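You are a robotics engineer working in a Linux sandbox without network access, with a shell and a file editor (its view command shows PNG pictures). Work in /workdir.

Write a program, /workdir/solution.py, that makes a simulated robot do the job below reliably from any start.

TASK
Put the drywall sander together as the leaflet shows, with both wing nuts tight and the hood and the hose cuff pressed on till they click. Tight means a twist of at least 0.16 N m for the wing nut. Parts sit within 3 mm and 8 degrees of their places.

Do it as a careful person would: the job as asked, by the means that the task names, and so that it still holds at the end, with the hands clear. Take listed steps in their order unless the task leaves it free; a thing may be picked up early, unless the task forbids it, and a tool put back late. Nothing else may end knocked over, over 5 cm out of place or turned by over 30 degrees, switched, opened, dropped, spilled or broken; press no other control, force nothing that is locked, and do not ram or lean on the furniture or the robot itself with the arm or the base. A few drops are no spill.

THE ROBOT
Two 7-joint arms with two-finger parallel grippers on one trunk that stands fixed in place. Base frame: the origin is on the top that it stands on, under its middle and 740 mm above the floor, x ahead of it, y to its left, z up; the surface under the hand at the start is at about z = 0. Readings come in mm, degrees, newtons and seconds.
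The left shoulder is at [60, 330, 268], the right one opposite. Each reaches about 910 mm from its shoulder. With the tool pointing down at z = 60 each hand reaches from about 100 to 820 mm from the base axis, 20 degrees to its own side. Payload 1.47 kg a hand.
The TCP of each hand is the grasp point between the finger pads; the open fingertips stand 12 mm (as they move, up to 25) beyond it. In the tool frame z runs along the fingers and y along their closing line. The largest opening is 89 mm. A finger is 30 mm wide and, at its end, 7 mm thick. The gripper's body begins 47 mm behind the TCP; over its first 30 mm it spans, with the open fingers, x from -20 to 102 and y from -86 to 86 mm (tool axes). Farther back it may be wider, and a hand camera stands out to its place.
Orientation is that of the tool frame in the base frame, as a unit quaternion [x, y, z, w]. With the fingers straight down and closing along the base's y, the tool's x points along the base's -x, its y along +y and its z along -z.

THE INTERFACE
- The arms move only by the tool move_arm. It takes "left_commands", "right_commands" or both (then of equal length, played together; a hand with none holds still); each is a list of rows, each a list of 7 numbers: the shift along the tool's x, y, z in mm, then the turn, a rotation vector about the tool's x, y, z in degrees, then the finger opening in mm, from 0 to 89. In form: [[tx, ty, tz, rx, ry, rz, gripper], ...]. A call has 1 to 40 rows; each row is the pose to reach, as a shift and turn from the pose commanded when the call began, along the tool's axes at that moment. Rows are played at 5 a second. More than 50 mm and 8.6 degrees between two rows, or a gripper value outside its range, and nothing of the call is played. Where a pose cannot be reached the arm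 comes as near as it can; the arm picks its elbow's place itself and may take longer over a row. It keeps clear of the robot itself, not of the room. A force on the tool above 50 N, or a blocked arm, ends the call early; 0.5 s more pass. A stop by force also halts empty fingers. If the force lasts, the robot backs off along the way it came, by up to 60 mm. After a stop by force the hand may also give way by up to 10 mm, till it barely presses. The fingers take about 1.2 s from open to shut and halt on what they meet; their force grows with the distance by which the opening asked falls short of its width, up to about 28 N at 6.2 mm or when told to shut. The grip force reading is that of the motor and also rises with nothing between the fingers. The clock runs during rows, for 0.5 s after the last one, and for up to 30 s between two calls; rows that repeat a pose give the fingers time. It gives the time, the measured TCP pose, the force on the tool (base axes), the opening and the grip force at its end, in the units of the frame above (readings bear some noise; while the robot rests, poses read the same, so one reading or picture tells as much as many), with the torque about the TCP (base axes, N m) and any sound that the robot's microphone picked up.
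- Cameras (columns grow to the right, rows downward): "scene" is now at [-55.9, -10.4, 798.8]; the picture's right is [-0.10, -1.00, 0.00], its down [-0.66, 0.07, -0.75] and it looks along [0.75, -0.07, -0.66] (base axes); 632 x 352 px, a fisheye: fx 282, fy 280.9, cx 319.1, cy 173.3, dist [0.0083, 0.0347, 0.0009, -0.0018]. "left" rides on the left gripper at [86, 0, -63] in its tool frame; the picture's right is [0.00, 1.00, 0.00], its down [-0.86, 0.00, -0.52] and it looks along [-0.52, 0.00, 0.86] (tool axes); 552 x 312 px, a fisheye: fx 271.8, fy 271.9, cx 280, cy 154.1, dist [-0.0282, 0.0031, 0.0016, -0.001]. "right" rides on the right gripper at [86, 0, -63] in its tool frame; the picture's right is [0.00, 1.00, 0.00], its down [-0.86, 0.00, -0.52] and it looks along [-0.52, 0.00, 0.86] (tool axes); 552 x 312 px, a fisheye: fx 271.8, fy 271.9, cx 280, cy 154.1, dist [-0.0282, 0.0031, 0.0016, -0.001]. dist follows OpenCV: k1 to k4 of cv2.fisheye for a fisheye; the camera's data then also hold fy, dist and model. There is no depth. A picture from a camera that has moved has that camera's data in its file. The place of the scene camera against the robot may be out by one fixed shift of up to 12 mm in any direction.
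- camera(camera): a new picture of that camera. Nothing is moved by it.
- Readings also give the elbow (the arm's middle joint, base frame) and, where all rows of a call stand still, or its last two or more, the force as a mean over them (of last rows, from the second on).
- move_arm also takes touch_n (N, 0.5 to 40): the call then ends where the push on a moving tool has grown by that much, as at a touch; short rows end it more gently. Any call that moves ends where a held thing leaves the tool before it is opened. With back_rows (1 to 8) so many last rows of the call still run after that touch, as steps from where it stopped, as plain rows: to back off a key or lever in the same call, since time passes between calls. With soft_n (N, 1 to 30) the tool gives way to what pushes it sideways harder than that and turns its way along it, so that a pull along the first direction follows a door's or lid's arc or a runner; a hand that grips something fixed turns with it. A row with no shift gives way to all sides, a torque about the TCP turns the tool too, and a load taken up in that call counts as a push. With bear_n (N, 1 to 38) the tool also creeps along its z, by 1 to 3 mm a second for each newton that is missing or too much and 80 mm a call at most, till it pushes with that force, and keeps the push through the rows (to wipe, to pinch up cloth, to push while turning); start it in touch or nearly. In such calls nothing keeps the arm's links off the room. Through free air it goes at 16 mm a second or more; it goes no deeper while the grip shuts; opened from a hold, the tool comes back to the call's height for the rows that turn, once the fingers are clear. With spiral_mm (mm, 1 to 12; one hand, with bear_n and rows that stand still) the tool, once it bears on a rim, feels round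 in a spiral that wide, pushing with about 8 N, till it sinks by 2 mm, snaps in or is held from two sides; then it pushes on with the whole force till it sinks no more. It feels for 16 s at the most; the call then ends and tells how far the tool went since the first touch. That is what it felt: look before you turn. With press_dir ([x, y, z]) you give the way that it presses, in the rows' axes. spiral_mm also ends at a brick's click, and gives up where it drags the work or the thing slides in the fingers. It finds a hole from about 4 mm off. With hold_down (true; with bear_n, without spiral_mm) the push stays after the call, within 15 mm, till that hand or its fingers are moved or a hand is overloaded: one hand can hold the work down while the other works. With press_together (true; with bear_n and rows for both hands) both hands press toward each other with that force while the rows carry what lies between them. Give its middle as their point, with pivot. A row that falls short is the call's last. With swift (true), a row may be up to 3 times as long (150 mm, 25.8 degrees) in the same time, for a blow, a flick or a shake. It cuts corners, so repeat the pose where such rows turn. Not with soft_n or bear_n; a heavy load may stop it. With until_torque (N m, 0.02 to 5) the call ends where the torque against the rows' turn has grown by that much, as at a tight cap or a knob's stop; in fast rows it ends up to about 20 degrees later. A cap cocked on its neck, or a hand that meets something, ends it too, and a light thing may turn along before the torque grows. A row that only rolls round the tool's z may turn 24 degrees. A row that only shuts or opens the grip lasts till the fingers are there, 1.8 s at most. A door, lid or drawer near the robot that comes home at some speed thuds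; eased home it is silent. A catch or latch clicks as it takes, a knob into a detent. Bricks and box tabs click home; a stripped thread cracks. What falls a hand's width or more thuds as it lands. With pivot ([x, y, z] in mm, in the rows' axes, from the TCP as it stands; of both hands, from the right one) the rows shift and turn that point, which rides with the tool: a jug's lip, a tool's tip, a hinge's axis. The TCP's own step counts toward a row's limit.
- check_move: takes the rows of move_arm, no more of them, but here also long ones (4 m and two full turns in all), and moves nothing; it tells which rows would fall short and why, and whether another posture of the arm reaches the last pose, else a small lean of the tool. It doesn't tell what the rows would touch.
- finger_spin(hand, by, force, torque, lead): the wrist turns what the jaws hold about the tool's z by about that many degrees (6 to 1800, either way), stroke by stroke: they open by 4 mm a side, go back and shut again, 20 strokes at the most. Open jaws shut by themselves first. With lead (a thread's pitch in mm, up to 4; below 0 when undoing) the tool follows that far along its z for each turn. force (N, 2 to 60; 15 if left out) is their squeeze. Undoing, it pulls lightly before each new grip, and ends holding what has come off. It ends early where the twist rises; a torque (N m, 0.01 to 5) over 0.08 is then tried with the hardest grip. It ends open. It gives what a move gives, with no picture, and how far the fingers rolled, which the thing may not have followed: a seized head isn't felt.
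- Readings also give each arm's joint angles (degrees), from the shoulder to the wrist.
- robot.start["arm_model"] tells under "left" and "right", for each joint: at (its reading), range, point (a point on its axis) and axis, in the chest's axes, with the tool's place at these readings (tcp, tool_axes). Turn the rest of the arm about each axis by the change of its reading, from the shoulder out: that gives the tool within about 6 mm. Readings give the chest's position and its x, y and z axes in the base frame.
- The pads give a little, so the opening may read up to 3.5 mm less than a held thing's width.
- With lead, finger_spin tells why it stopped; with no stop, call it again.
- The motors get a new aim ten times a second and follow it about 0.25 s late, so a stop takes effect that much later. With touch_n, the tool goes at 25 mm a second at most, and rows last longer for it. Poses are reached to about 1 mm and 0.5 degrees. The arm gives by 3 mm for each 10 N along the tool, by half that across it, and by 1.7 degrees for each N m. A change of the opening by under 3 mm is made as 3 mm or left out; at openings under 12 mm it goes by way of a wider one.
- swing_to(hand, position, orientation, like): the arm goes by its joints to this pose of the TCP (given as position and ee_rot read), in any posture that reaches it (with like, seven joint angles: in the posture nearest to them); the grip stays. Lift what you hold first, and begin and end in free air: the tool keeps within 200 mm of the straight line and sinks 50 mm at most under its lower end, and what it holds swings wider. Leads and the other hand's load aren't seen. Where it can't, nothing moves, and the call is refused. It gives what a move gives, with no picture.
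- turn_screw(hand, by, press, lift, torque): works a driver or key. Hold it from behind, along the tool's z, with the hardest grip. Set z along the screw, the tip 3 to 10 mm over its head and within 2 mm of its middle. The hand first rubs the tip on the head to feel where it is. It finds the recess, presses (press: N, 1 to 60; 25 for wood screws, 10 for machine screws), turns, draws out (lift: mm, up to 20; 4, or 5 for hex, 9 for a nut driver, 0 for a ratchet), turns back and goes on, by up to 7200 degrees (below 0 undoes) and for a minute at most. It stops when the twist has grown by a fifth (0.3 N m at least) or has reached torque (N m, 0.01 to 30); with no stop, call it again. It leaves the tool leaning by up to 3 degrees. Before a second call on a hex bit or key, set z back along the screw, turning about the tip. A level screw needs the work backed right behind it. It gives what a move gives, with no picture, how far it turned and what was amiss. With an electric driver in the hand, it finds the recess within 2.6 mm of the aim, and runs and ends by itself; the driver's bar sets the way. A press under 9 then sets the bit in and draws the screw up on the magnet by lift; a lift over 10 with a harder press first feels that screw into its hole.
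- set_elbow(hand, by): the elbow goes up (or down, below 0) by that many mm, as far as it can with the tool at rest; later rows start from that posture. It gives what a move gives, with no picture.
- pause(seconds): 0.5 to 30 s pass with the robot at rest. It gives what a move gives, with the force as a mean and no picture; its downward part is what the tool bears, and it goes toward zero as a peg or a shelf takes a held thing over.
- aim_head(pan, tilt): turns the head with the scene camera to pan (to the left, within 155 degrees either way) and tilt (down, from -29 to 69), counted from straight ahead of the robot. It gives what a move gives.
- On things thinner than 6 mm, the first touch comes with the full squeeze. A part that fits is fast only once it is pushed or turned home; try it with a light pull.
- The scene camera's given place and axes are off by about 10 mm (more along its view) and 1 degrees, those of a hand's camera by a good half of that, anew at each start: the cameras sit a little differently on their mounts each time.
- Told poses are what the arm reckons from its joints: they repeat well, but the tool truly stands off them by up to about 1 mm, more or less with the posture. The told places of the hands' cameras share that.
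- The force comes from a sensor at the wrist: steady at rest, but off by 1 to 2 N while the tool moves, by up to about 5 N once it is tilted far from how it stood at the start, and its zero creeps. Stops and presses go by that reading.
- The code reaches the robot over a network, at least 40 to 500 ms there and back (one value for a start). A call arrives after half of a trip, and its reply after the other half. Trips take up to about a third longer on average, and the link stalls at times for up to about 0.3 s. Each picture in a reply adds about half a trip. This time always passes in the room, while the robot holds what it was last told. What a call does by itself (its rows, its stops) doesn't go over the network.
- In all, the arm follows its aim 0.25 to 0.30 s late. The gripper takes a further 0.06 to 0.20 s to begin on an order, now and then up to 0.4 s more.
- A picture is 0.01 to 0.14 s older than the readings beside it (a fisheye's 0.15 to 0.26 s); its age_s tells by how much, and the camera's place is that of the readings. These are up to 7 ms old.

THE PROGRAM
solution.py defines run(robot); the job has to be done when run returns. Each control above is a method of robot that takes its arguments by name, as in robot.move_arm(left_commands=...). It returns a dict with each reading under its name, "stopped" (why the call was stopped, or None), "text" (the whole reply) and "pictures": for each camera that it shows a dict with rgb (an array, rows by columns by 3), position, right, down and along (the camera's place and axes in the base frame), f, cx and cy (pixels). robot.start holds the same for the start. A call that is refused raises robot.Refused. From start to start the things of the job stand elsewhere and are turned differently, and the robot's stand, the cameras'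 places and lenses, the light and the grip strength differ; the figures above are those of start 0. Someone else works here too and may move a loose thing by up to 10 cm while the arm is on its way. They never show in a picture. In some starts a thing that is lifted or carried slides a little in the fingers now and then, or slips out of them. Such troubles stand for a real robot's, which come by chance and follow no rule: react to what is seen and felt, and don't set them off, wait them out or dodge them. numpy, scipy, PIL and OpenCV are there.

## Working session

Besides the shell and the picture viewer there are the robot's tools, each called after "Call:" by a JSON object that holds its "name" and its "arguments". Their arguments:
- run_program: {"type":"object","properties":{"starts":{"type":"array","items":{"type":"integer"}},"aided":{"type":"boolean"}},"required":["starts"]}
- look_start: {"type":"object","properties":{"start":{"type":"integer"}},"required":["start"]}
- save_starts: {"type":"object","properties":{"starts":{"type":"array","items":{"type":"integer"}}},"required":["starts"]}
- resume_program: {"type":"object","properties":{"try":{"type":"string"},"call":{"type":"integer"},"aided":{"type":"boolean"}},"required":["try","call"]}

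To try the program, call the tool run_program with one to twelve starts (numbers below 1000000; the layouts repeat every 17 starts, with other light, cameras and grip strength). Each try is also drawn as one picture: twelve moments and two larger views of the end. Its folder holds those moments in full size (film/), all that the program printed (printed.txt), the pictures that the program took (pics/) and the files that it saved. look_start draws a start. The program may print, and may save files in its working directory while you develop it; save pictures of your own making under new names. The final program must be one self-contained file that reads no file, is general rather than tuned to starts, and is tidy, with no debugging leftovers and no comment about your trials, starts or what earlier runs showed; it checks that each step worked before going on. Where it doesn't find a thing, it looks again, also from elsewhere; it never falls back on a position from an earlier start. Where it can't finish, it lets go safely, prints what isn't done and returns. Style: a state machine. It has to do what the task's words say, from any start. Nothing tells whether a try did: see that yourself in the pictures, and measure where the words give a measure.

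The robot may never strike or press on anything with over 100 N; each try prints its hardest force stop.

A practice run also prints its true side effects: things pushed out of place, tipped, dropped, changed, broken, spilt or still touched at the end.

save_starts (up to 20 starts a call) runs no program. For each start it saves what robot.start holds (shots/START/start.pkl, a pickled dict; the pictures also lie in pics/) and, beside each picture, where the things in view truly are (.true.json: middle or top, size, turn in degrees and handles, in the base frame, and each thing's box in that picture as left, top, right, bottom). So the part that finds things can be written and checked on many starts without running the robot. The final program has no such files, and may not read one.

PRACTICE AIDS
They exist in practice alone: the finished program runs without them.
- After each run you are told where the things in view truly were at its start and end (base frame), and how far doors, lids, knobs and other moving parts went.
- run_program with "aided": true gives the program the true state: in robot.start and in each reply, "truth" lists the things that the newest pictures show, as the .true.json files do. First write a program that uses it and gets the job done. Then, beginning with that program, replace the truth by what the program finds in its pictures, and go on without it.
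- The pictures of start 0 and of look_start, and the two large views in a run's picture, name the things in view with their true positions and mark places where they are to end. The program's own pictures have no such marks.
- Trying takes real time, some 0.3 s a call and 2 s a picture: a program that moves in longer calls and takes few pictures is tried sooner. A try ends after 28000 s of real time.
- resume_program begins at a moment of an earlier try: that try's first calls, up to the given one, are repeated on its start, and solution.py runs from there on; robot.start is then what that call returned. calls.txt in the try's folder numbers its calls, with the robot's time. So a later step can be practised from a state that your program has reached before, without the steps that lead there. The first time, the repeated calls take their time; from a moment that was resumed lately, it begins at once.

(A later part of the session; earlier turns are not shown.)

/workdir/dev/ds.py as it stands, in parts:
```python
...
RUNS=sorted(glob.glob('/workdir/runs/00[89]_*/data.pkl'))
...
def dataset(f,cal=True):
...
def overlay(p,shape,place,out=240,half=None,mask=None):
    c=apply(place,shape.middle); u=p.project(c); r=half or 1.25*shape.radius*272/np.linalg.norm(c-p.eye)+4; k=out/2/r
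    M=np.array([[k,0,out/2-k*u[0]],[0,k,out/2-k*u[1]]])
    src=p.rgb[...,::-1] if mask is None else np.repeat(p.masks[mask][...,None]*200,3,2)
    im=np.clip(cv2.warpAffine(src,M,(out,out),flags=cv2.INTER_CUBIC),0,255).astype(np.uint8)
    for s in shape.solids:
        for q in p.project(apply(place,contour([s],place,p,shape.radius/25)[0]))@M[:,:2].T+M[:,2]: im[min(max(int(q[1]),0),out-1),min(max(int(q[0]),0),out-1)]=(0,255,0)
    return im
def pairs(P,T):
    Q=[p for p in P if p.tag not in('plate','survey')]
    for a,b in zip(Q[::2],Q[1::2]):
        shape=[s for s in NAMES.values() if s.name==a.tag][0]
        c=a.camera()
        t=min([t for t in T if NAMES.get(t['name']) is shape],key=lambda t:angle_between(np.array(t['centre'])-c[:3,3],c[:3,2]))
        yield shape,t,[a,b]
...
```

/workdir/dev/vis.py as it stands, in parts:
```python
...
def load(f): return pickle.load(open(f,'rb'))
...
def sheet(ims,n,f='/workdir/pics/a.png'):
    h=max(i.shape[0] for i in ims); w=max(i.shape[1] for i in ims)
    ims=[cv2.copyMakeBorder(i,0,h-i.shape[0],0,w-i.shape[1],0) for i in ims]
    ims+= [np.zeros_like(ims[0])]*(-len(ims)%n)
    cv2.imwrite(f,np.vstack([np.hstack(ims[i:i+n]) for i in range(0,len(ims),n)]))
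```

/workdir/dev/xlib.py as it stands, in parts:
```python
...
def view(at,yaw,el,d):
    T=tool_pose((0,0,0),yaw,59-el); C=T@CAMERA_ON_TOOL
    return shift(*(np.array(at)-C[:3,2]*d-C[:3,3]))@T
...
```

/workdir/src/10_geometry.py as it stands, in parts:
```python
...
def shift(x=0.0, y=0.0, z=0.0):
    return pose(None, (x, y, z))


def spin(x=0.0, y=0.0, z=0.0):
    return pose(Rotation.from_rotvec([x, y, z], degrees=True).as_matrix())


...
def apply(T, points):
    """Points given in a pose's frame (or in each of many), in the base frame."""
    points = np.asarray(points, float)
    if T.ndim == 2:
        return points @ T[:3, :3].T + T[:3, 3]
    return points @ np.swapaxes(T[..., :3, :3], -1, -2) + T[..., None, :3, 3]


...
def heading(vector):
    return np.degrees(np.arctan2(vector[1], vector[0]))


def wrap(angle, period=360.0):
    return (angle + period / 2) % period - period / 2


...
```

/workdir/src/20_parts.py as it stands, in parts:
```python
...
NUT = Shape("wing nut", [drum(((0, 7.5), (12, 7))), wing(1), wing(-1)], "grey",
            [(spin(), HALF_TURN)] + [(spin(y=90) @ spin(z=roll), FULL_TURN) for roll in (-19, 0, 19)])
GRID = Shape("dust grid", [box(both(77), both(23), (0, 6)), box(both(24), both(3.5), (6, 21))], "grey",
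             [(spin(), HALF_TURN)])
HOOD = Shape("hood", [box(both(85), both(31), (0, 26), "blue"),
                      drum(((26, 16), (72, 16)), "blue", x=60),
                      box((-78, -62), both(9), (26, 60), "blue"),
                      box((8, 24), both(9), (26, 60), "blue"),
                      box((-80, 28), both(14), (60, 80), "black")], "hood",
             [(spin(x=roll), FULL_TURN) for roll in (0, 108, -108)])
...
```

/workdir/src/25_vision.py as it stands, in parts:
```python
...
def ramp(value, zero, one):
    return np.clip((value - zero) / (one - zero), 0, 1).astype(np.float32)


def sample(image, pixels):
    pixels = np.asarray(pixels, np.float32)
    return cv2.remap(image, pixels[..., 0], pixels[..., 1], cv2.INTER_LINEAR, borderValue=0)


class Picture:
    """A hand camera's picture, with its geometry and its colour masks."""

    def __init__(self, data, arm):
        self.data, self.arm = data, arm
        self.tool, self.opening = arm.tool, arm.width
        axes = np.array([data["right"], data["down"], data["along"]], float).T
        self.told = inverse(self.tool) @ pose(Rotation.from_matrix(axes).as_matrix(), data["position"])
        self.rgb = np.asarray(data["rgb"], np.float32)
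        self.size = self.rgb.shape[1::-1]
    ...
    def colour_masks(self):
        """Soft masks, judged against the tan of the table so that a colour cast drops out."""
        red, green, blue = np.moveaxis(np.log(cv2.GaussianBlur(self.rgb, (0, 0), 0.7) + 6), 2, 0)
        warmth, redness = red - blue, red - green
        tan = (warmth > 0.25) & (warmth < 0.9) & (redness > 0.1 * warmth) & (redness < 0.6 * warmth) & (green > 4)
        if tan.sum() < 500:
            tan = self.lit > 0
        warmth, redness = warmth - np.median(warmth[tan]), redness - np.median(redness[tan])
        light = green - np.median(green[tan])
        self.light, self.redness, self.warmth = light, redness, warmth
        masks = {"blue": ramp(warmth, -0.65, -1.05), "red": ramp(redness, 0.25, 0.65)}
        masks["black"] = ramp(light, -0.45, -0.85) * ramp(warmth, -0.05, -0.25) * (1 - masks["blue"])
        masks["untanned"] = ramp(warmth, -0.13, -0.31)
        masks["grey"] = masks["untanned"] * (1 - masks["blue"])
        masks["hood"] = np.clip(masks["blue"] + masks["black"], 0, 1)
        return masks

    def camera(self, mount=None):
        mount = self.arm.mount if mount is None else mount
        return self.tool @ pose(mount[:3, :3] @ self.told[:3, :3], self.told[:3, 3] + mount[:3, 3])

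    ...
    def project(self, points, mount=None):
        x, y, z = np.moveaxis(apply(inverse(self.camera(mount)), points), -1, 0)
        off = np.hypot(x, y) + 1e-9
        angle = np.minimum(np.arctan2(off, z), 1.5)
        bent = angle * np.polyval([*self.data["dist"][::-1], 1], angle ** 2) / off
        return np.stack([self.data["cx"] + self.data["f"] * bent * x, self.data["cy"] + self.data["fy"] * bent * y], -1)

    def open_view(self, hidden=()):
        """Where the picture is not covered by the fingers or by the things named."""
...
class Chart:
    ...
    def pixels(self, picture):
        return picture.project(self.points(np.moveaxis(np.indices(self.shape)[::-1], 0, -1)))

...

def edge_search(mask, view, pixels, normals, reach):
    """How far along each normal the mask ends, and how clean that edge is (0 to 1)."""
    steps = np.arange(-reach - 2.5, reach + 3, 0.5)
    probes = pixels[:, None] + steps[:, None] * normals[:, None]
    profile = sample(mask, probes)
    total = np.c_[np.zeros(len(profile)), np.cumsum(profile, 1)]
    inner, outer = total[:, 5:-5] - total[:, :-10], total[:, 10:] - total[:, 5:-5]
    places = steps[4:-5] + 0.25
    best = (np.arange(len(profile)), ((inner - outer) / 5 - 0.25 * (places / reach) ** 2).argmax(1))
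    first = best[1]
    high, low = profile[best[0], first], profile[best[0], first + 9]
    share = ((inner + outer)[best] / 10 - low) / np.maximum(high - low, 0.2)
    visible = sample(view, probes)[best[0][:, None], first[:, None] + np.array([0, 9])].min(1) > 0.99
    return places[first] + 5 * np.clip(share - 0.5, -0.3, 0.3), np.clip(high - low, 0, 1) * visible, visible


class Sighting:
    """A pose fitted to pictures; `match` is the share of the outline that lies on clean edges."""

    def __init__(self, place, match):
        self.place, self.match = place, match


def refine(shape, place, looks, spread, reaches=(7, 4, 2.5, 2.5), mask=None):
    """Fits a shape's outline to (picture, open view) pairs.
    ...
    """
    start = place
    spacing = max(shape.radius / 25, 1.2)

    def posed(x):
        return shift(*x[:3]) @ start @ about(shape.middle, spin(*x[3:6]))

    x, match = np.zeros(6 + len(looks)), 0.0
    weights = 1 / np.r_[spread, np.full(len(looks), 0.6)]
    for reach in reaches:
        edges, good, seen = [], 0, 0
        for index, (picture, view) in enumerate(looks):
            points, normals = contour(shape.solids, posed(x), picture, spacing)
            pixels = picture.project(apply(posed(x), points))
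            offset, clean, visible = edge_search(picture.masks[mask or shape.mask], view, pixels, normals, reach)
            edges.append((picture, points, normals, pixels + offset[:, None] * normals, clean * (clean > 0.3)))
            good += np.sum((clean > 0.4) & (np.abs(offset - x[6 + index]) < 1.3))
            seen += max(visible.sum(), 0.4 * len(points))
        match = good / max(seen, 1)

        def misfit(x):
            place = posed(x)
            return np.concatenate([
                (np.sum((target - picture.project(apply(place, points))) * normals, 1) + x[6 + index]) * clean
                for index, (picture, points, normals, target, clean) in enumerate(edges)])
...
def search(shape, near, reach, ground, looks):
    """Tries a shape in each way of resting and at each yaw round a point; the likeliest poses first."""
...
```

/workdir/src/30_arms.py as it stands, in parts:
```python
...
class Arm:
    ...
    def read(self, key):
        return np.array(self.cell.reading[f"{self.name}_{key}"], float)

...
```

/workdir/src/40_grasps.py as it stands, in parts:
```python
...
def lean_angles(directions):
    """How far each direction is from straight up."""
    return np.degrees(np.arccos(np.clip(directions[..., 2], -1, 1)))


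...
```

```bash
cd /workdir; cut -c1-160 runs/033_start0/printed.txt | head -32
```

```text
[438.3  35.3  73.5]
down t 281.5 p [438.8  35.   67.4] yaw -9.8 w 3.6 F [-0.1 -0.4 -0.8] T [0.07, 0.02, 0.0]
turn 0 t 287.0 p [438.6  37.3  66.7] yaw 170.6 w 3.6 F [-0.7  2.1  3.3] T [0.05, -0.19, 0.01]
  still t 288.2 p [438.6  37.2  66.7] yaw 170.6 w 3.6 F [-0.6  1.8  3.4] T [0.05, -0.15, 0.01]
  shut t 292.8 p [438.1  35.   66.8] yaw -9.6 w 3.6 F [0.  0.7 0.6] T [0.06, 0.03, 0.01]
turn 1 t 298.3 p [442.2  34.   66.1] yaw 169.9 w 3.6 F [ 0.4 -3.6  7.3] T [0.0, -0.1, 0.02]
  still t 299.6 p [442.2  34.1  66.1] yaw 169.9 w 3.6 F [ 0.5 -3.4  7.1] T [0.0, -0.08, 0.02]
  shut t 304.1 p [435.5  36.1  66.2] yaw -9.5 w 3.6 F [ 0.6 -1.2  3.2] T [0.04, 0.04, 0.01]
turn 2 t 309.6 p [441.1  33.3  65.5] yaw 169.9 w 3.6 F [ 0.5 -3.9  6.7] T [-0.01, -0.15, 0.04]
  shut t 314.3 p [438.9  35.4  65.7] yaw -10.1 w 3.6 F [ 0.1 -0.1  2.7] T [0.08, 0.01, -0.01]
turn 3 t 320.0 p [436.6  37.2  65.2] yaw 170.4 w 3.6 F [-2.6  1.8  4.6] T [0.18, 0.06, 0.03]
   truth wing nut [439.0, 37.0, 38.0] -100.0 0 
   truth sander plate [397.0, 150.0, 17.0] -70.0 0 
turn 4 t 330.6 p [439.2  35.3  65.4] yaw 170.2 w 3.6 F [-0.7 -2.   5.4] T [0.02, 0.11, 0.02]
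turn 5 t 340.6 p [439.1  35.2  64.2] yaw 170.2 w 3.6 F [-0.5 -2.   6.2] T [0.0, 0.04, 0.02]
turn 6 t 350.8 p [439.1  35.1  63.8] yaw 170.2 w 3.6 F [-0.6 -2.4  6.6] T [0.03, 0.05, 0.01]
turn 7 t 361.0 p [439.6  35.1  63. ] yaw 169.9 w 3.6 F [-1.6 -2.8  5.6] T [-0.02, -0.2, 0.02]
   truth wing nut [439.0, 35.0, 36.0] -100.0 0 
   truth sander plate [397.0, 149.0, 17.0] -70.0 0 
turn 8 t 371.3 p [439.4  35.4  63. ] yaw 170.4 w 3.6 F [-0.6 -2.2  6.6] T [0.0, 0.08, 0.03]
turn 9 t 381.4 p [439.1  34.9  62.3] yaw 170.4 w 3.6 F [-0.9 -2.4  5.7] T [0.0, 0.05, 0.02]
turn 10 t 391.4 p [439.8  35.2  61.5] yaw 169.9 w 3.6 F [-0.1 -3.   7. ] T [0.0, 0.12, 0.02]
    move_arm 401.7 stopped in row 24 (right hand): the torque grew by the amount asked; the commanded pose is now the measured one {}
turn 11 t 401.7 p [438.9  35.   61.4] yaw 177.7 w 3.6 F [0.3 0.1 1.1] T [0.06, -0.05, -0.06]
   truth wing nut [439.0, 35.0, 34.0] -92.0 0 
   truth sander plate [397.0, 148.0, 17.0] -70.0 0 
  more t 403.4 p [439.   35.   61.4] yaw 174.0 w 3.6 F [-5.1 -5.6 14.6] T [-0.06, 0.14, 0.18]
   truth wing nut [439.0, 35.0, 34.0] -96.0 0 
   truth sander plate [397.0, 149.0, 17.0] -70.0 0 
  more t 405.2 p [439.3  35.2  61.4] yaw 170.2 w 3.6 F [-5.1 -5.7 14.4] T [-0.01, 0.15, 0.22]
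  more t 406.6 p [439.4  35.5  61.4] yaw 166.2 w 3.6 F [-5.1 -5.6 14.4] T [-0.05, 0.14, 0.24]
  more t 408.1 p [439.8  35.6  61.2] yaw 162.5 w 4.1 F [-5.1 -5.6 14.6] T [-0.04, 0.12, 0.27]
```

```bash
cd /workdir; export OMP_NUM_THREADS=1; cat > dev/v1.py <<'E'
import sys; sys.path.insert(0,'/workdir/dev')
from ds import *
import os,pickle
def cached():
    out=[]
    cal=pickle.load(open('/tmp/cal.pkl','rb')) if os.path.exists('/tmp/cal.pkl') else {}
    for f in RUNS:
        P,T,arms,plate=dataset(f,cal=f not in cal)
        if f in cal:
            for n,a in arms.items(): a.mount,a.plate=cal[f][n]; a.calibrated=True
        cal[f]={n:(a.mount,a.plate) for n,a in arms.items()}
        yield f,P,T,arms,plate
    pickle.dump(cal,open('/tmp/cal.pkl','wb'))
def tplace(shape,t):
    turn=spin(z=t['yaw'])
    return shift(*t['centre'])@turn@shift(*-shape.middle)
if __name__=='__main__':
    ims=[]
    for f,P,T,arms,plate in cached():
        for shape,t,pp in pairs(P,T):
            if shape is HOOD:
                print(f,t['centre'],t['yaw'],t['tilt'])
                for p in pp:
                    pl=tplace(shape,t); c=apply(pl,shape.middle); u=p.project(c); r=0.95*shape.radius*272/np.linalg.norm(c-p.eye)+4; k=190/r
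                    M=np.array([[k,0,190-k*u[0]],[0,k,190-k*u[1]]])
                    ims.append(np.clip(cv2.warpAffine(255*(p.rgb[...,::-1]/255)**0.6,M,(380,380),flags=cv2.INTER_CUBIC),0,255).astype(np.uint8))
    sheet(ims,4)
E
python3 dev/v1.py
```

```text
/workdir/runs/008_start0/data.pkl [406.0, 471.0, 46.0] -92.0 0
/workdir/runs/008_start16/data.pkl [312.0, 447.0, 46.0] -85.0 0
/workdir/runs/009_start12/data.pkl [369.0, 332.0, 32.0] -87.0 108
/workdir/runs/009_start2/data.pkl [357.0, 361.0, 46.0] -86.0 0
/workdir/runs/009_start3/data.pkl [316.0, 441.0, 32.0] 88.0 108
/workdir/runs/009_start7/data.pkl [305.0, 225.0, 46.0] -90.0 0
/workdir/runs/009_start8/data.pkl [322.0, 373.0, 32.0] 85.0 108
```

View /workdir/pics/a.png

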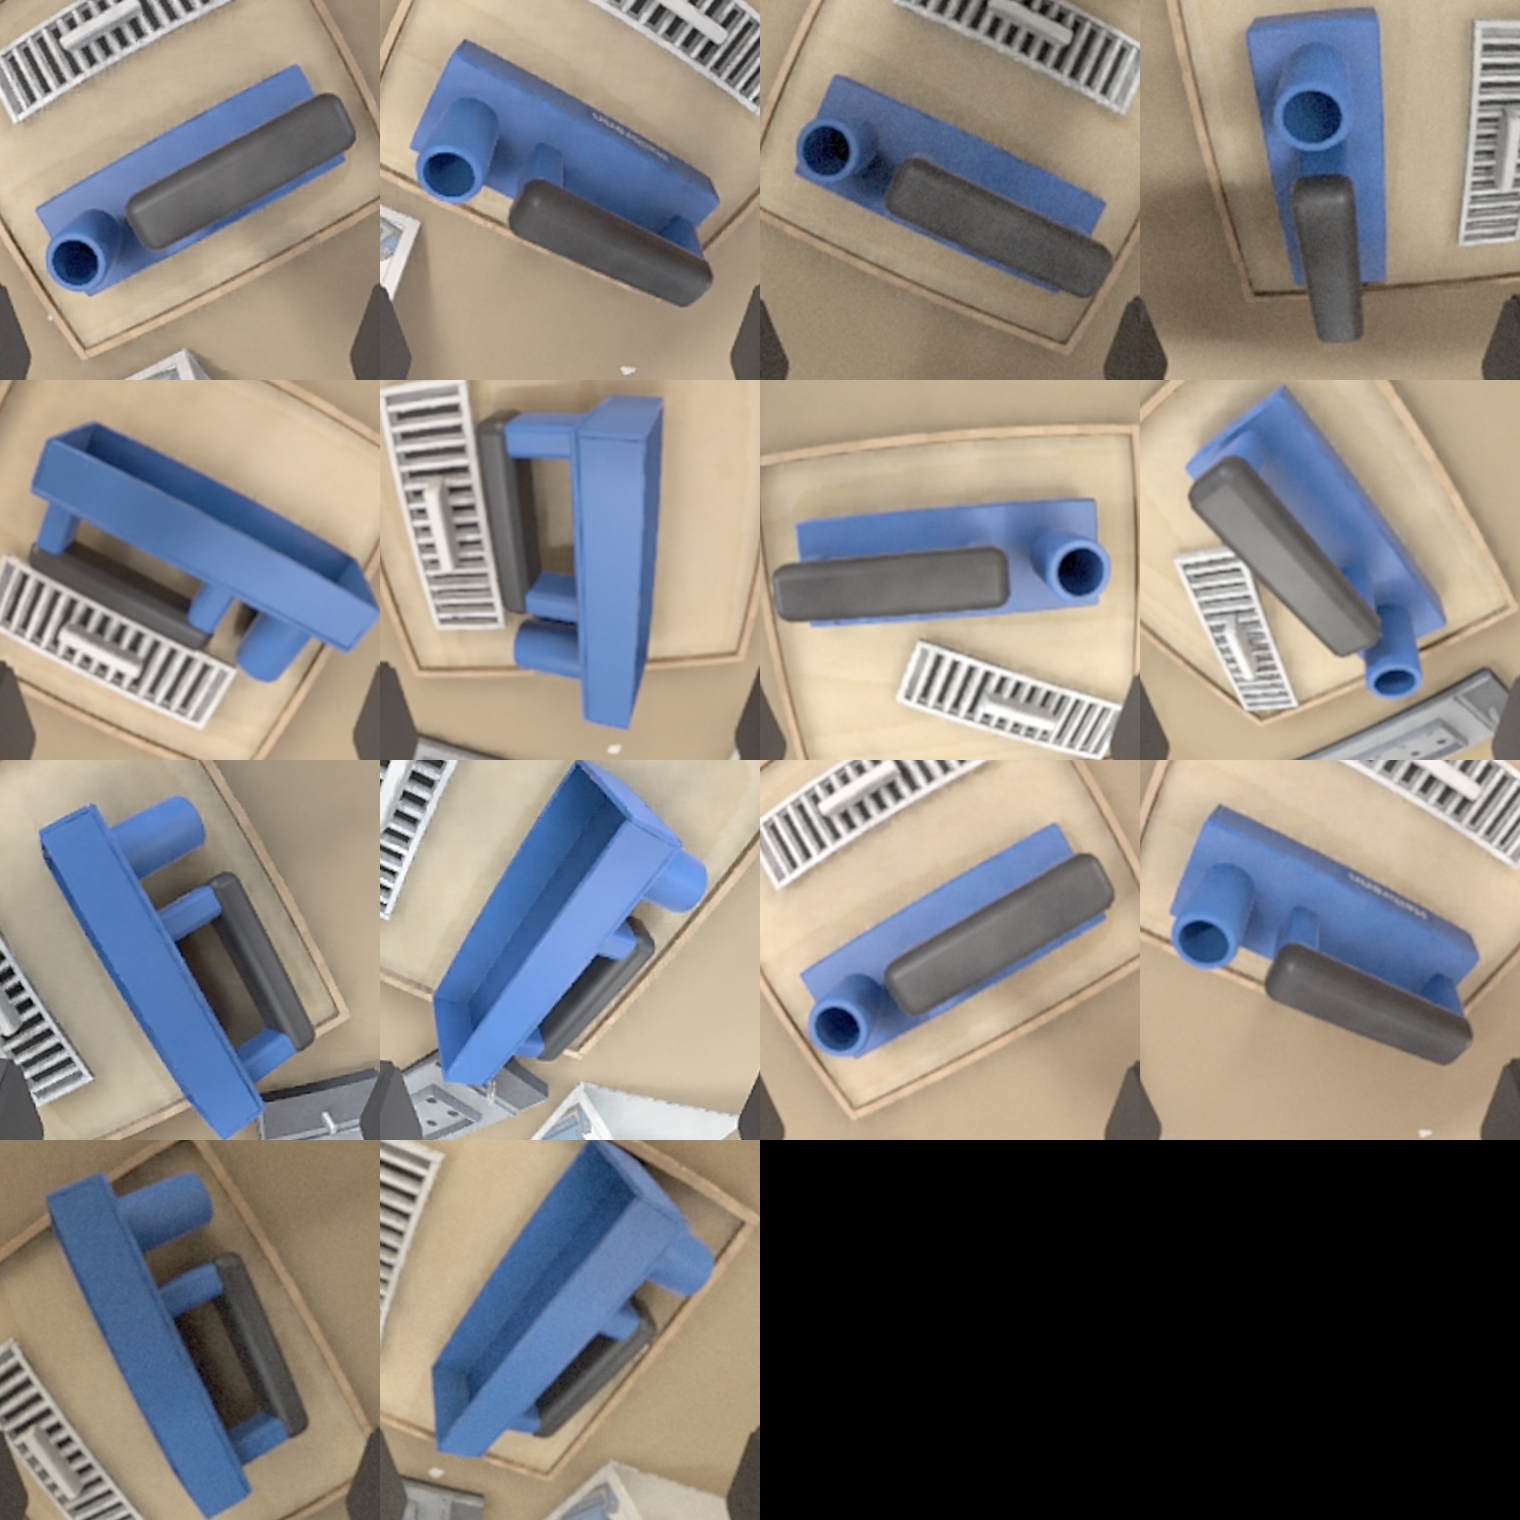

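```bash
cd /workdir; export OMP_NUM_THREADS=1; cat > dev/v2.py <<'E'
import sys; sys.path.insert(0,'/workdir/dev')
from v1 import *
sh=eval(sys.argv[1]); ims=[]; out=int(sys.argv[2]) if len(sys.argv)>2 else 220
for f,P,T,arms,plate in cached():
    for shape,t,pp in pairs(P,T):
        if shape is sh:
            for p in pp:
                c=np.array(t['centre']); u=p.project(c); r=1.3*shape.radius*272/np.linalg.norm(c-p.eye)+4; k=out/2/r
                M=np.array([[k,0,out/2-k*u[0]],[0,k,out/2-k*u[1]]])
                ims.append(np.clip(cv2.warpAffine(255*(p.rgb[...,::-1]/255)**0.55,M,(out,out),flags=cv2.INTER_CUBIC),0,255).astype(np.uint8))
                ims.append(np.repeat(cv2.warpAffine(255*p.masks[sys.argv[3]],M,(out,out)).astype(np.uint8)[...,None],3,2))
sheet(ims,8)
E
python3 dev/v2.py CUFF 200 grey
```

```text
(no output)
```

View /workdir/pics/a.png

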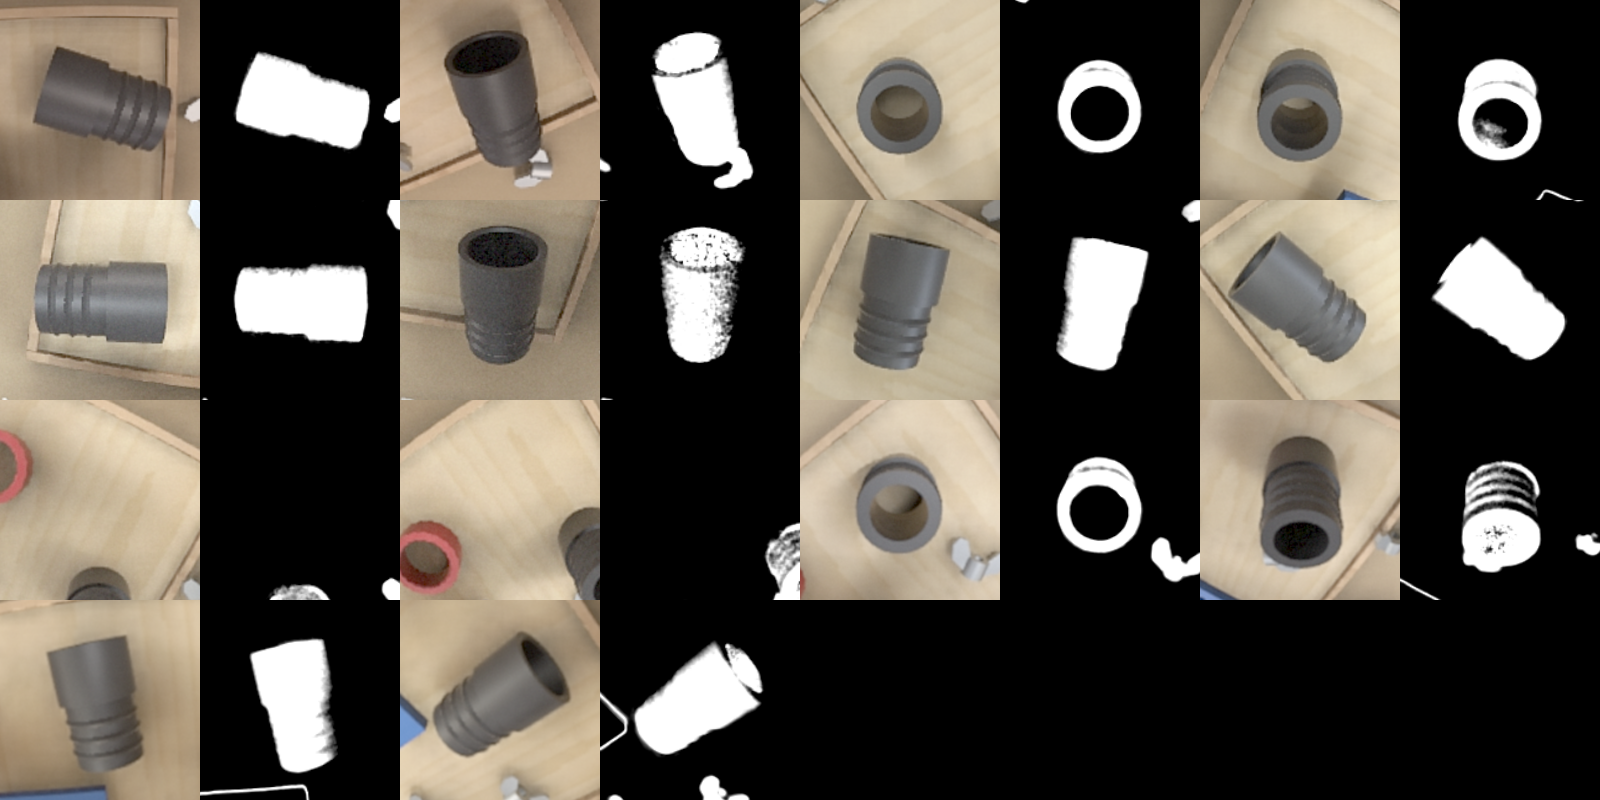

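```bash
cd /workdir; export OMP_NUM_THREADS=1; python3 - <<'E'
s=open('src/25_vision.py').read()
old=s[s.index("        self.light, self.redness, self.warmth = light"):s.index("    def camera(self")]
new='''        table = ((np.abs(warmth) < 0.12) & (np.abs(redness) < 0.12) & (self.lit > 0)).astype(np.float32)
        self.light = light - soften(light * table, 40) / (soften(table, 40) + 0.02)
        masks = {"blue": ramp(warmth, -0.8, -1.3), "red": filled(ramp(redness, 0.3, 0.7))}
        plain = (1 - ramp(warmth, -0.8, -1.1)) * (1 - masks["red"]) * self.lit
        black = ramp(self.light, -0.35, -0.6) * ramp(self.light + 2.5 * warmth, -0.7, -1.1)
        masks["black"] = filled(black * plain)
        masks["untanned"] = ramp(warmth, -0.13, -0.31)
        masks["grey"] = masks["untanned"] * plain
        masks["white"] = masks["grey"] * ramp(self.light, -0.45, -0.2)
        masks["slats"] = filled(cv2.morphologyEx(masks["white"], cv2.MORPH_CLOSE, np.ones((3, 3))))
        masks["hood"] = np.maximum(ramp(warmth, -0.7, -1.1), black)
        return masks

'''
s=s.replace(old,new)
s=s.replace('''class Picture:
''','''def soften(image, sigma):
    small = cv2.resize(image, None, fx=1 / 8, fy=1 / 8, interpolation=cv2.INTER_AREA)
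    return cv2.resize(cv2.GaussianBlur(small, (0, 0), sigma / 8), image.shape[::-1])


def filled(mask):
    """A mask without its holes."""
    solid = np.zeros(mask.shape, np.uint8)
    rims, _ = cv2.findContours((mask > 0.5).astype(np.uint8), cv2.RETR_EXTERNAL, cv2.CHAIN_APPROX_SIMPLE)
    cv2.drawContours(solid, [rim for rim in rims if cv2.contourArea(rim) < 0.15 * mask.size], -1, 1, -1)
    return np.maximum(mask, cv2.erode(solid, np.ones((3, 3))))


class Picture:
''')
old=s[s.index("def edge_search("):s.index("class Sighting")]
new='''def edge_search(picture, mask, view, pixels, normals, reach):
    """How far along each normal a thing ends, how clean that edge is (0 to 1), and whether it is in view."""
    def profile(image, steps):
        return sample(image, pixels[:, None] + steps[..., None] * normals[:, None])

    steps = np.arange(-reach - 3, reach + 3.1, 0.5)
    total = np.c_[np.zeros(len(pixels)), np.cumsum(profile(picture.masks[mask], steps), 1)]
    drop = (2 * total[:, 6:-6] - total[:, :-12] - total[:, 12:]) / 6
    places = steps[5:-6] + 0.25
    offset = places[(drop - 0.25 * (places / reach) ** 2).argmax(1)]
    across = np.arange(-2.5, 2.6, 0.5)
    for _ in range(2):
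        colours = profile(picture.rgb, offset[:, None] + across)
        inside, outside = colours[:, :2].mean(1, keepdims=True), colours[:, -2:].mean(1, keepdims=True)
        contrast = np.sum((inside - outside) ** 2, -1)
        share = np.sum((colours - outside) * (inside - outside), -1) / (contrast + 1)
        offset = offset + np.clip(np.sum(np.clip(share[:, 1:-1], 0, 1) - 0.5, 1) / 2, -1, 1)
    ends = offset[:, None] + (-2.5, 2.5)
    inner, outer = profile(picture.masks[mask], ends).T
    visible = profile(view, ends).min(1) > 0.99
    return offset, np.clip(inner - outer, 0, 1) * ramp(contrast[:, 0], 30, 150) * visible, visible


'''
s=s.replace(old,new)
s=s.replace("edge_search(picture.masks[mask or shape.mask], view,","edge_search(picture, mask or shape.mask, view,")
s=s.replace("np.full(len(looks), 0.6)","np.full(len(looks), 0.15)").replace("np.abs(offset - x[6 + index]) < 1.3","np.abs(offset) < 1.2")
open('src/25_vision.py','w').write(s)
s=open('src/20_parts.py').read()
s=s.replace('(6, 21))], "grey"','(6, 21))], "slats"')
open('src/20_parts.py','w').write(s)
E
cat > dev/v3.py <<'E'
import sys; sys.path.insert(0,'/workdir/dev')
from v1 import *
sh=eval(sys.argv[1]); ims=[]; out=int(sys.argv[2]) if len(sys.argv)>2 else 200
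def fit(shape,t,pp):
    looks=[(p,p.open_view()) for p in pp]
    ground=0 if shape is NUT and t['centre'][2]<11 else 6
    H=search(shape,t['centre'],25,ground,looks)
    sp=[20,20,2,8,8,15] if shape is NUT else [20,20,.3,.5,.5,15] 
    R=[]
    for h in H[:4]:
        R.append(refine(shape,h[1],looks,[20,20,.3,*(np.abs(h[1][2,:3])*15+.5+(8 if shape is NUT else 0))]))
    return max(R,key=lambda r:r.match),H[0][0],looks
for f,P,T,arms,plate in cached():
    for shape,t,pp in pairs(P,T):
        if shape is sh:
            r,sc,looks=fit(shape,t,pp); c=apply(r.place,shape.middle)
            one=[apply(refine(shape,r.place,[l],[20,20,.1,*(np.abs(r.place[2,:3])*15+.1)]).place,shape.middle) for l in looks]
            print(f[14:25],'err',c-t['centre'],'tilt %.0f/%d'%(lean_angles(r.place[:3,2]),t['tilt']),'yaw %.1f'%wrap(heading(r.place[:3,0])-t['yaw'],180),'match %.2f score %.2f'%(r.match,sc),'views',(one[0]-one[1])[:2])
            for p in pp: 
                p.rgb=255*(p.rgb/255)**.6; ims.append(overlay(p,shape,r.place,out))
                if len(sys.argv)>3: ims.append(overlay(p,shape,r.place,out,mask=shape.mask))
sheet(ims,1600//out)
E
python3 dev/v3.py BAR; python3 dev/v3.py RING; python3 dev/v3.py NUT; python3 dev/v3.py CUFF 200 m
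```

```text
008_start0/ err [-0.67  0.75 -0.24] tilt 0/0 yaw -0.0 match 0.77 score 0.73 views [-0.14  0.09]
008_start0/ err [-1.08  0.83 -0.25] tilt 0/0 yaw -0.6 match 0.76 score 0.76 views [ 0.57 -0.07]
008_start16 err [ 0.19 -0.37 -0.39] tilt 0/0 yaw 0.1 match 0.77 score 0.73 views [-0.55  0.25]
008_start16 err [ 0.62 -0.43 -0.42] tilt 0/0 yaw 0.1 match 0.76 score 0.67 views [-0.15  0.29]
009_start12 err [ 0.91 -0.74 -0.28] tilt 0/0 yaw -0.3 match 0.90 score 0.79 views [-0.68 -3.13]
009_start12 err [ 1.21 -0.88 -0.37] tilt 0/0 yaw -0.5 match 0.72 score 0.76 views [0.73 0.63]
009_start2/ err [ 0.53 -0.9  -0.17] tilt 0/0 yaw -0.5 match 0.76 score 0.74 views [-1.39 -2.81]
009_start2/ err [ 0.72 -1.31 -0.23] tilt 0/0 yaw -0.3 match 0.85 score 0.73 views [-0.43 -0.22]
009_start3/ err [ 0.42  0.63 -0.33] tilt 0/0 yaw -0.3 match 0.77 score 0.72 views [-0.57  0.17]
009_start3/ err [-0.79  0.78 -0.41] tilt 0/0 yaw -0.3 match 0.77 score 0.68 views [-0.21  0.27]
009_start7/ err [-0.61 -1.65 -0.29] tilt 0/0 yaw -0.2 match 0.90 score 0.74 views [-0.85  0.29]
009_start7/ err [-0.33 -1.59 -0.36] tilt 0/0 yaw -0.4 match 0.73 score 0.75 views [-1.92 -0.54]
009_start8/ err [ 0.18  1.56 -0.45] tilt 0/0 yaw 0.0 match 0.82 score 0.74 views [-1.74  0.25]
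009_start8/ err [ 0.04  0.68 -0.3 ] tilt 0/0 yaw -0.1 match 0.79 score 0.73 views [-0.31 -0.  ]
008_start0/ err [-30.92  17.76  12.51] tilt 90/0 yaw -66.6 match 0.20 score 0.17 views [-6.28 -2.13]
008_start16 err [ 0.25 -0.18 -0.17] tilt 0/0 yaw 49.5 match 0.72 score 0.57 views [ 0.45 -0.49]
009_start12 err [ 0.71 -0.85 -0.45] tilt 0/0 yaw -60.5 match 0.95 score 0.83 views [-0.52  0.17]
009_start2/ err [ 0.72 -1.06 -0.24] tilt 0/0 yaw -35.7 match 0.85 score 0.81 views [ 0.17 -0.45]
009_start3/ err [-0.04  0.32 -0.29] tilt 0/0 yaw -63.4 match 0.91 score 0.82 views [ 0.11 -0.31]
009_start7/ err [-0.76 -1.93 -0.23] tilt 0/0 yaw 88.7 match 0.86 score 0.82 views [-0.14 -0.38]
009_start8/ err [ 0.66  1.4  -0.26] tilt 0/0 yaw -11.5 match 0.84 score 0.87 views [0.2  0.02]
008_start0/ err [-0.12  0.6  -0.4 ] tilt 91/90 yaw -77.5 match 0.87 score 0.82 views [-0.01  0.01]
008_start0/ err [-0.22  1.1   0.63] tilt 93/90 yaw 10.6 match 0.73 score 0.80 views [ 0.45 -0.15]
008_start16 err [-1.33 -1.92 -1.27] tilt 68/80 yaw 25.1 match 0.78 score 0.69 views [-1.25  1.8 ]
008_start16 err [ 0.82 -0.74  0.5 ] tilt 91/90 yaw -2.7 match 0.80 score 0.73 views [-0.07 -0.24]
009_start12 err [ 0.53 -1.11  0.42] tilt 91/90 yaw 5.3 match 0.71 score 0.69 views [-1.12 -0.28]
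009_start12 err [ 2.09 -0.53  0.59] tilt 91/90 yaw -2.7 match 0.85 score 0.80 views [-0.18  0.16]
009_start2/ err [ 0.54 -0.96 -0.27] tilt 87/83 yaw 10.3 match 0.92 score 0.79 views [ 0.19 -1.29]
009_start2/ err [ 1.38 -1.18 -0.49] tilt 96/90 yaw -7.0 match 0.90 score 0.82 views [-0.1  -0.22]
009_start3/ err [-0.75  0.34 -0.33] tilt 94/85 yaw 25.9 match 0.79 score 0.76 views [ 1.24 -0.32]
009_start3/ err [ 1.7  -1.29 -0.39] tilt 91/90 yaw 86.9 match 0.85 score 0.79 views [ 0.5  -0.05]
009_start7/ err [-0.98 -0.84 -1.21] tilt 89/82 yaw 17.2 match 0.78 score 0.76 views [-0.21 -1.32]
009_start7/ err [-0.28 -1.41 -0.41] tilt 94/90 yaw 8.9 match 0.79 score 0.77 views [-0.15 -0.7 ]
009_start8/ err [ 0.28  2.23 -0.45] tilt 98/90 yaw 2.9 match 0.93 score 0.81 views [-0.33  0.11]
009_start8/ err [-0.32  1.2  -0.32] tilt 91/90 yaw -85.7 match 0.77 score 0.79 views [ 0.92 -1.98]
008_start0/ err [-0.97  0.95 -0.5 ] tilt 94/94 yaw 90.0 match 0.89 score 0.65 views [-0.4  -0.31]
008_start16 err [ 0.03 -0.64 -0.12] tilt 0/0 yaw -89.6 match 0.79 score 0.80 views [-0.21  0.22]
009_start12 err [ 0.94 -0.33 -0.44] tilt 94/94 yaw -43.6 match 0.86 score 0.79 views [-0.06 -0.09]
009_start2/ err [ 0.51 -0.76 -0.67] tilt 94/94 yaw -18.8 match 0.90 score 0.83 views [-0.05 -0.66]
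009_start3/ err [-27.38  31.51 -10.32] tilt 94/0 yaw 2.2 match 0.12 score -0.12 views [  4.4  -13.22]
009_start7/ err [ 0.06 -1.06 -0.14] tilt 1/0 yaw 83.2 match 0.82 score 0.71 views [-0.13 -0.28]
009_start8/ err [ 0.92  0.95 -0.55] tilt 94/94 yaw 0.8 match 0.89 score 0.79 views [ 0.24 -0.28]
```

View /workdir/pics/a.png

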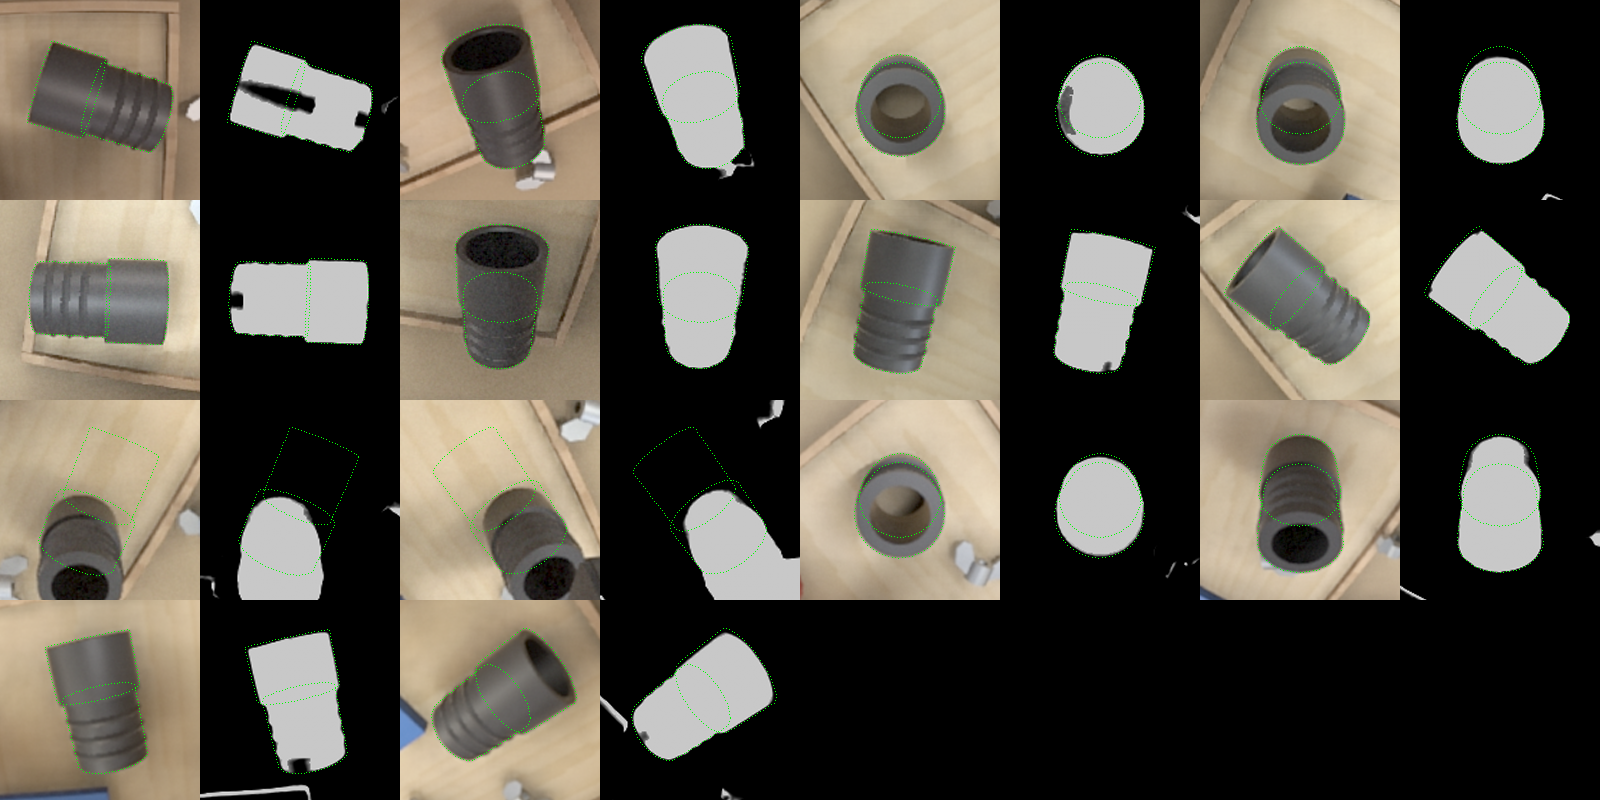

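```bash
cd /workdir; export OMP_NUM_THREADS=1; python3 dev/v3.py BAR 228 >/dev/null; cp pics/a.png pics/b.png; python3 dev/v3.py GRID 266 m;  cp pics/a.png pics/c.png; python3 dev/v3.py HOOD 400
```

```text
008_start0/ err [-0.24 -0.67  0.06] tilt 0/0 yaw 0.5 match 0.84 score 0.83 views [-0.82  0.13]
008_start16 err [ 0.93  0.8  -0.23] tilt 0/0 yaw -0.2 match 0.83 score 0.66 views [-0.66 -0.57]
009_start12 err [0.87 0.61 0.08] tilt 0/0 yaw 0.2 match 0.80 score 0.78 views [0.7  0.57]
009_start2/ err [0.44 1.35 0.19] tilt 0/0 yaw -0.1 match 0.71 score 0.89 views [ 3.36 -1.2 ]
009_start3/ err [-0.16 -1.17  0.25] tilt 0/0 yaw 0.1 match 0.82 score 0.94 views [1.33 0.43]
009_start7/ err [ 0.76 -0.3  -0.17] tilt 0/0 yaw -0.2 match 0.98 score 0.94 views [-0.29  0.04]
009_start8/ err [-1.25  0.51  0.09] tilt 0/0 yaw 0.1 match 0.73 score 0.87 views [2.93 0.67]
008_start0/ err [-1.1  -0.02 -0.06] tilt 0/0 yaw 0.5 match 0.74 score 0.78 views [-1.02 -0.54]
008_start16 err [ 1.33  1.01 -0.11] tilt 0/0 yaw -0.3 match 0.87 score 0.77 views [ 0.34 -0.71]
009_start12 err [-0.15 -0.15 -0.33] tilt 108/108 yaw -0.1 match 0.54 score 0.73 views [-0.11  0.11]
009_start2/ err [ 0.18  0.72 -0.16] tilt 0/0 yaw 0.3 match 0.70 score 0.71 views [0.83 1.23]
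009_start3/ err [ 0.12 -1.61 -0.37] tilt 108/108 yaw 0.2 match 0.52 score 0.71 views [-0.5   0.53]
009_start7/ err [ 0.38 -0.44 -0.04] tilt 0/0 yaw -0.2 match 0.66 score 0.75 views [-1.19 -0.88]
009_start8/ err [ 0.03  0.75 -0.46] tilt 108/108 yaw -0.6 match 0.51 score 0.78 views [-0.32 -0.26]
```

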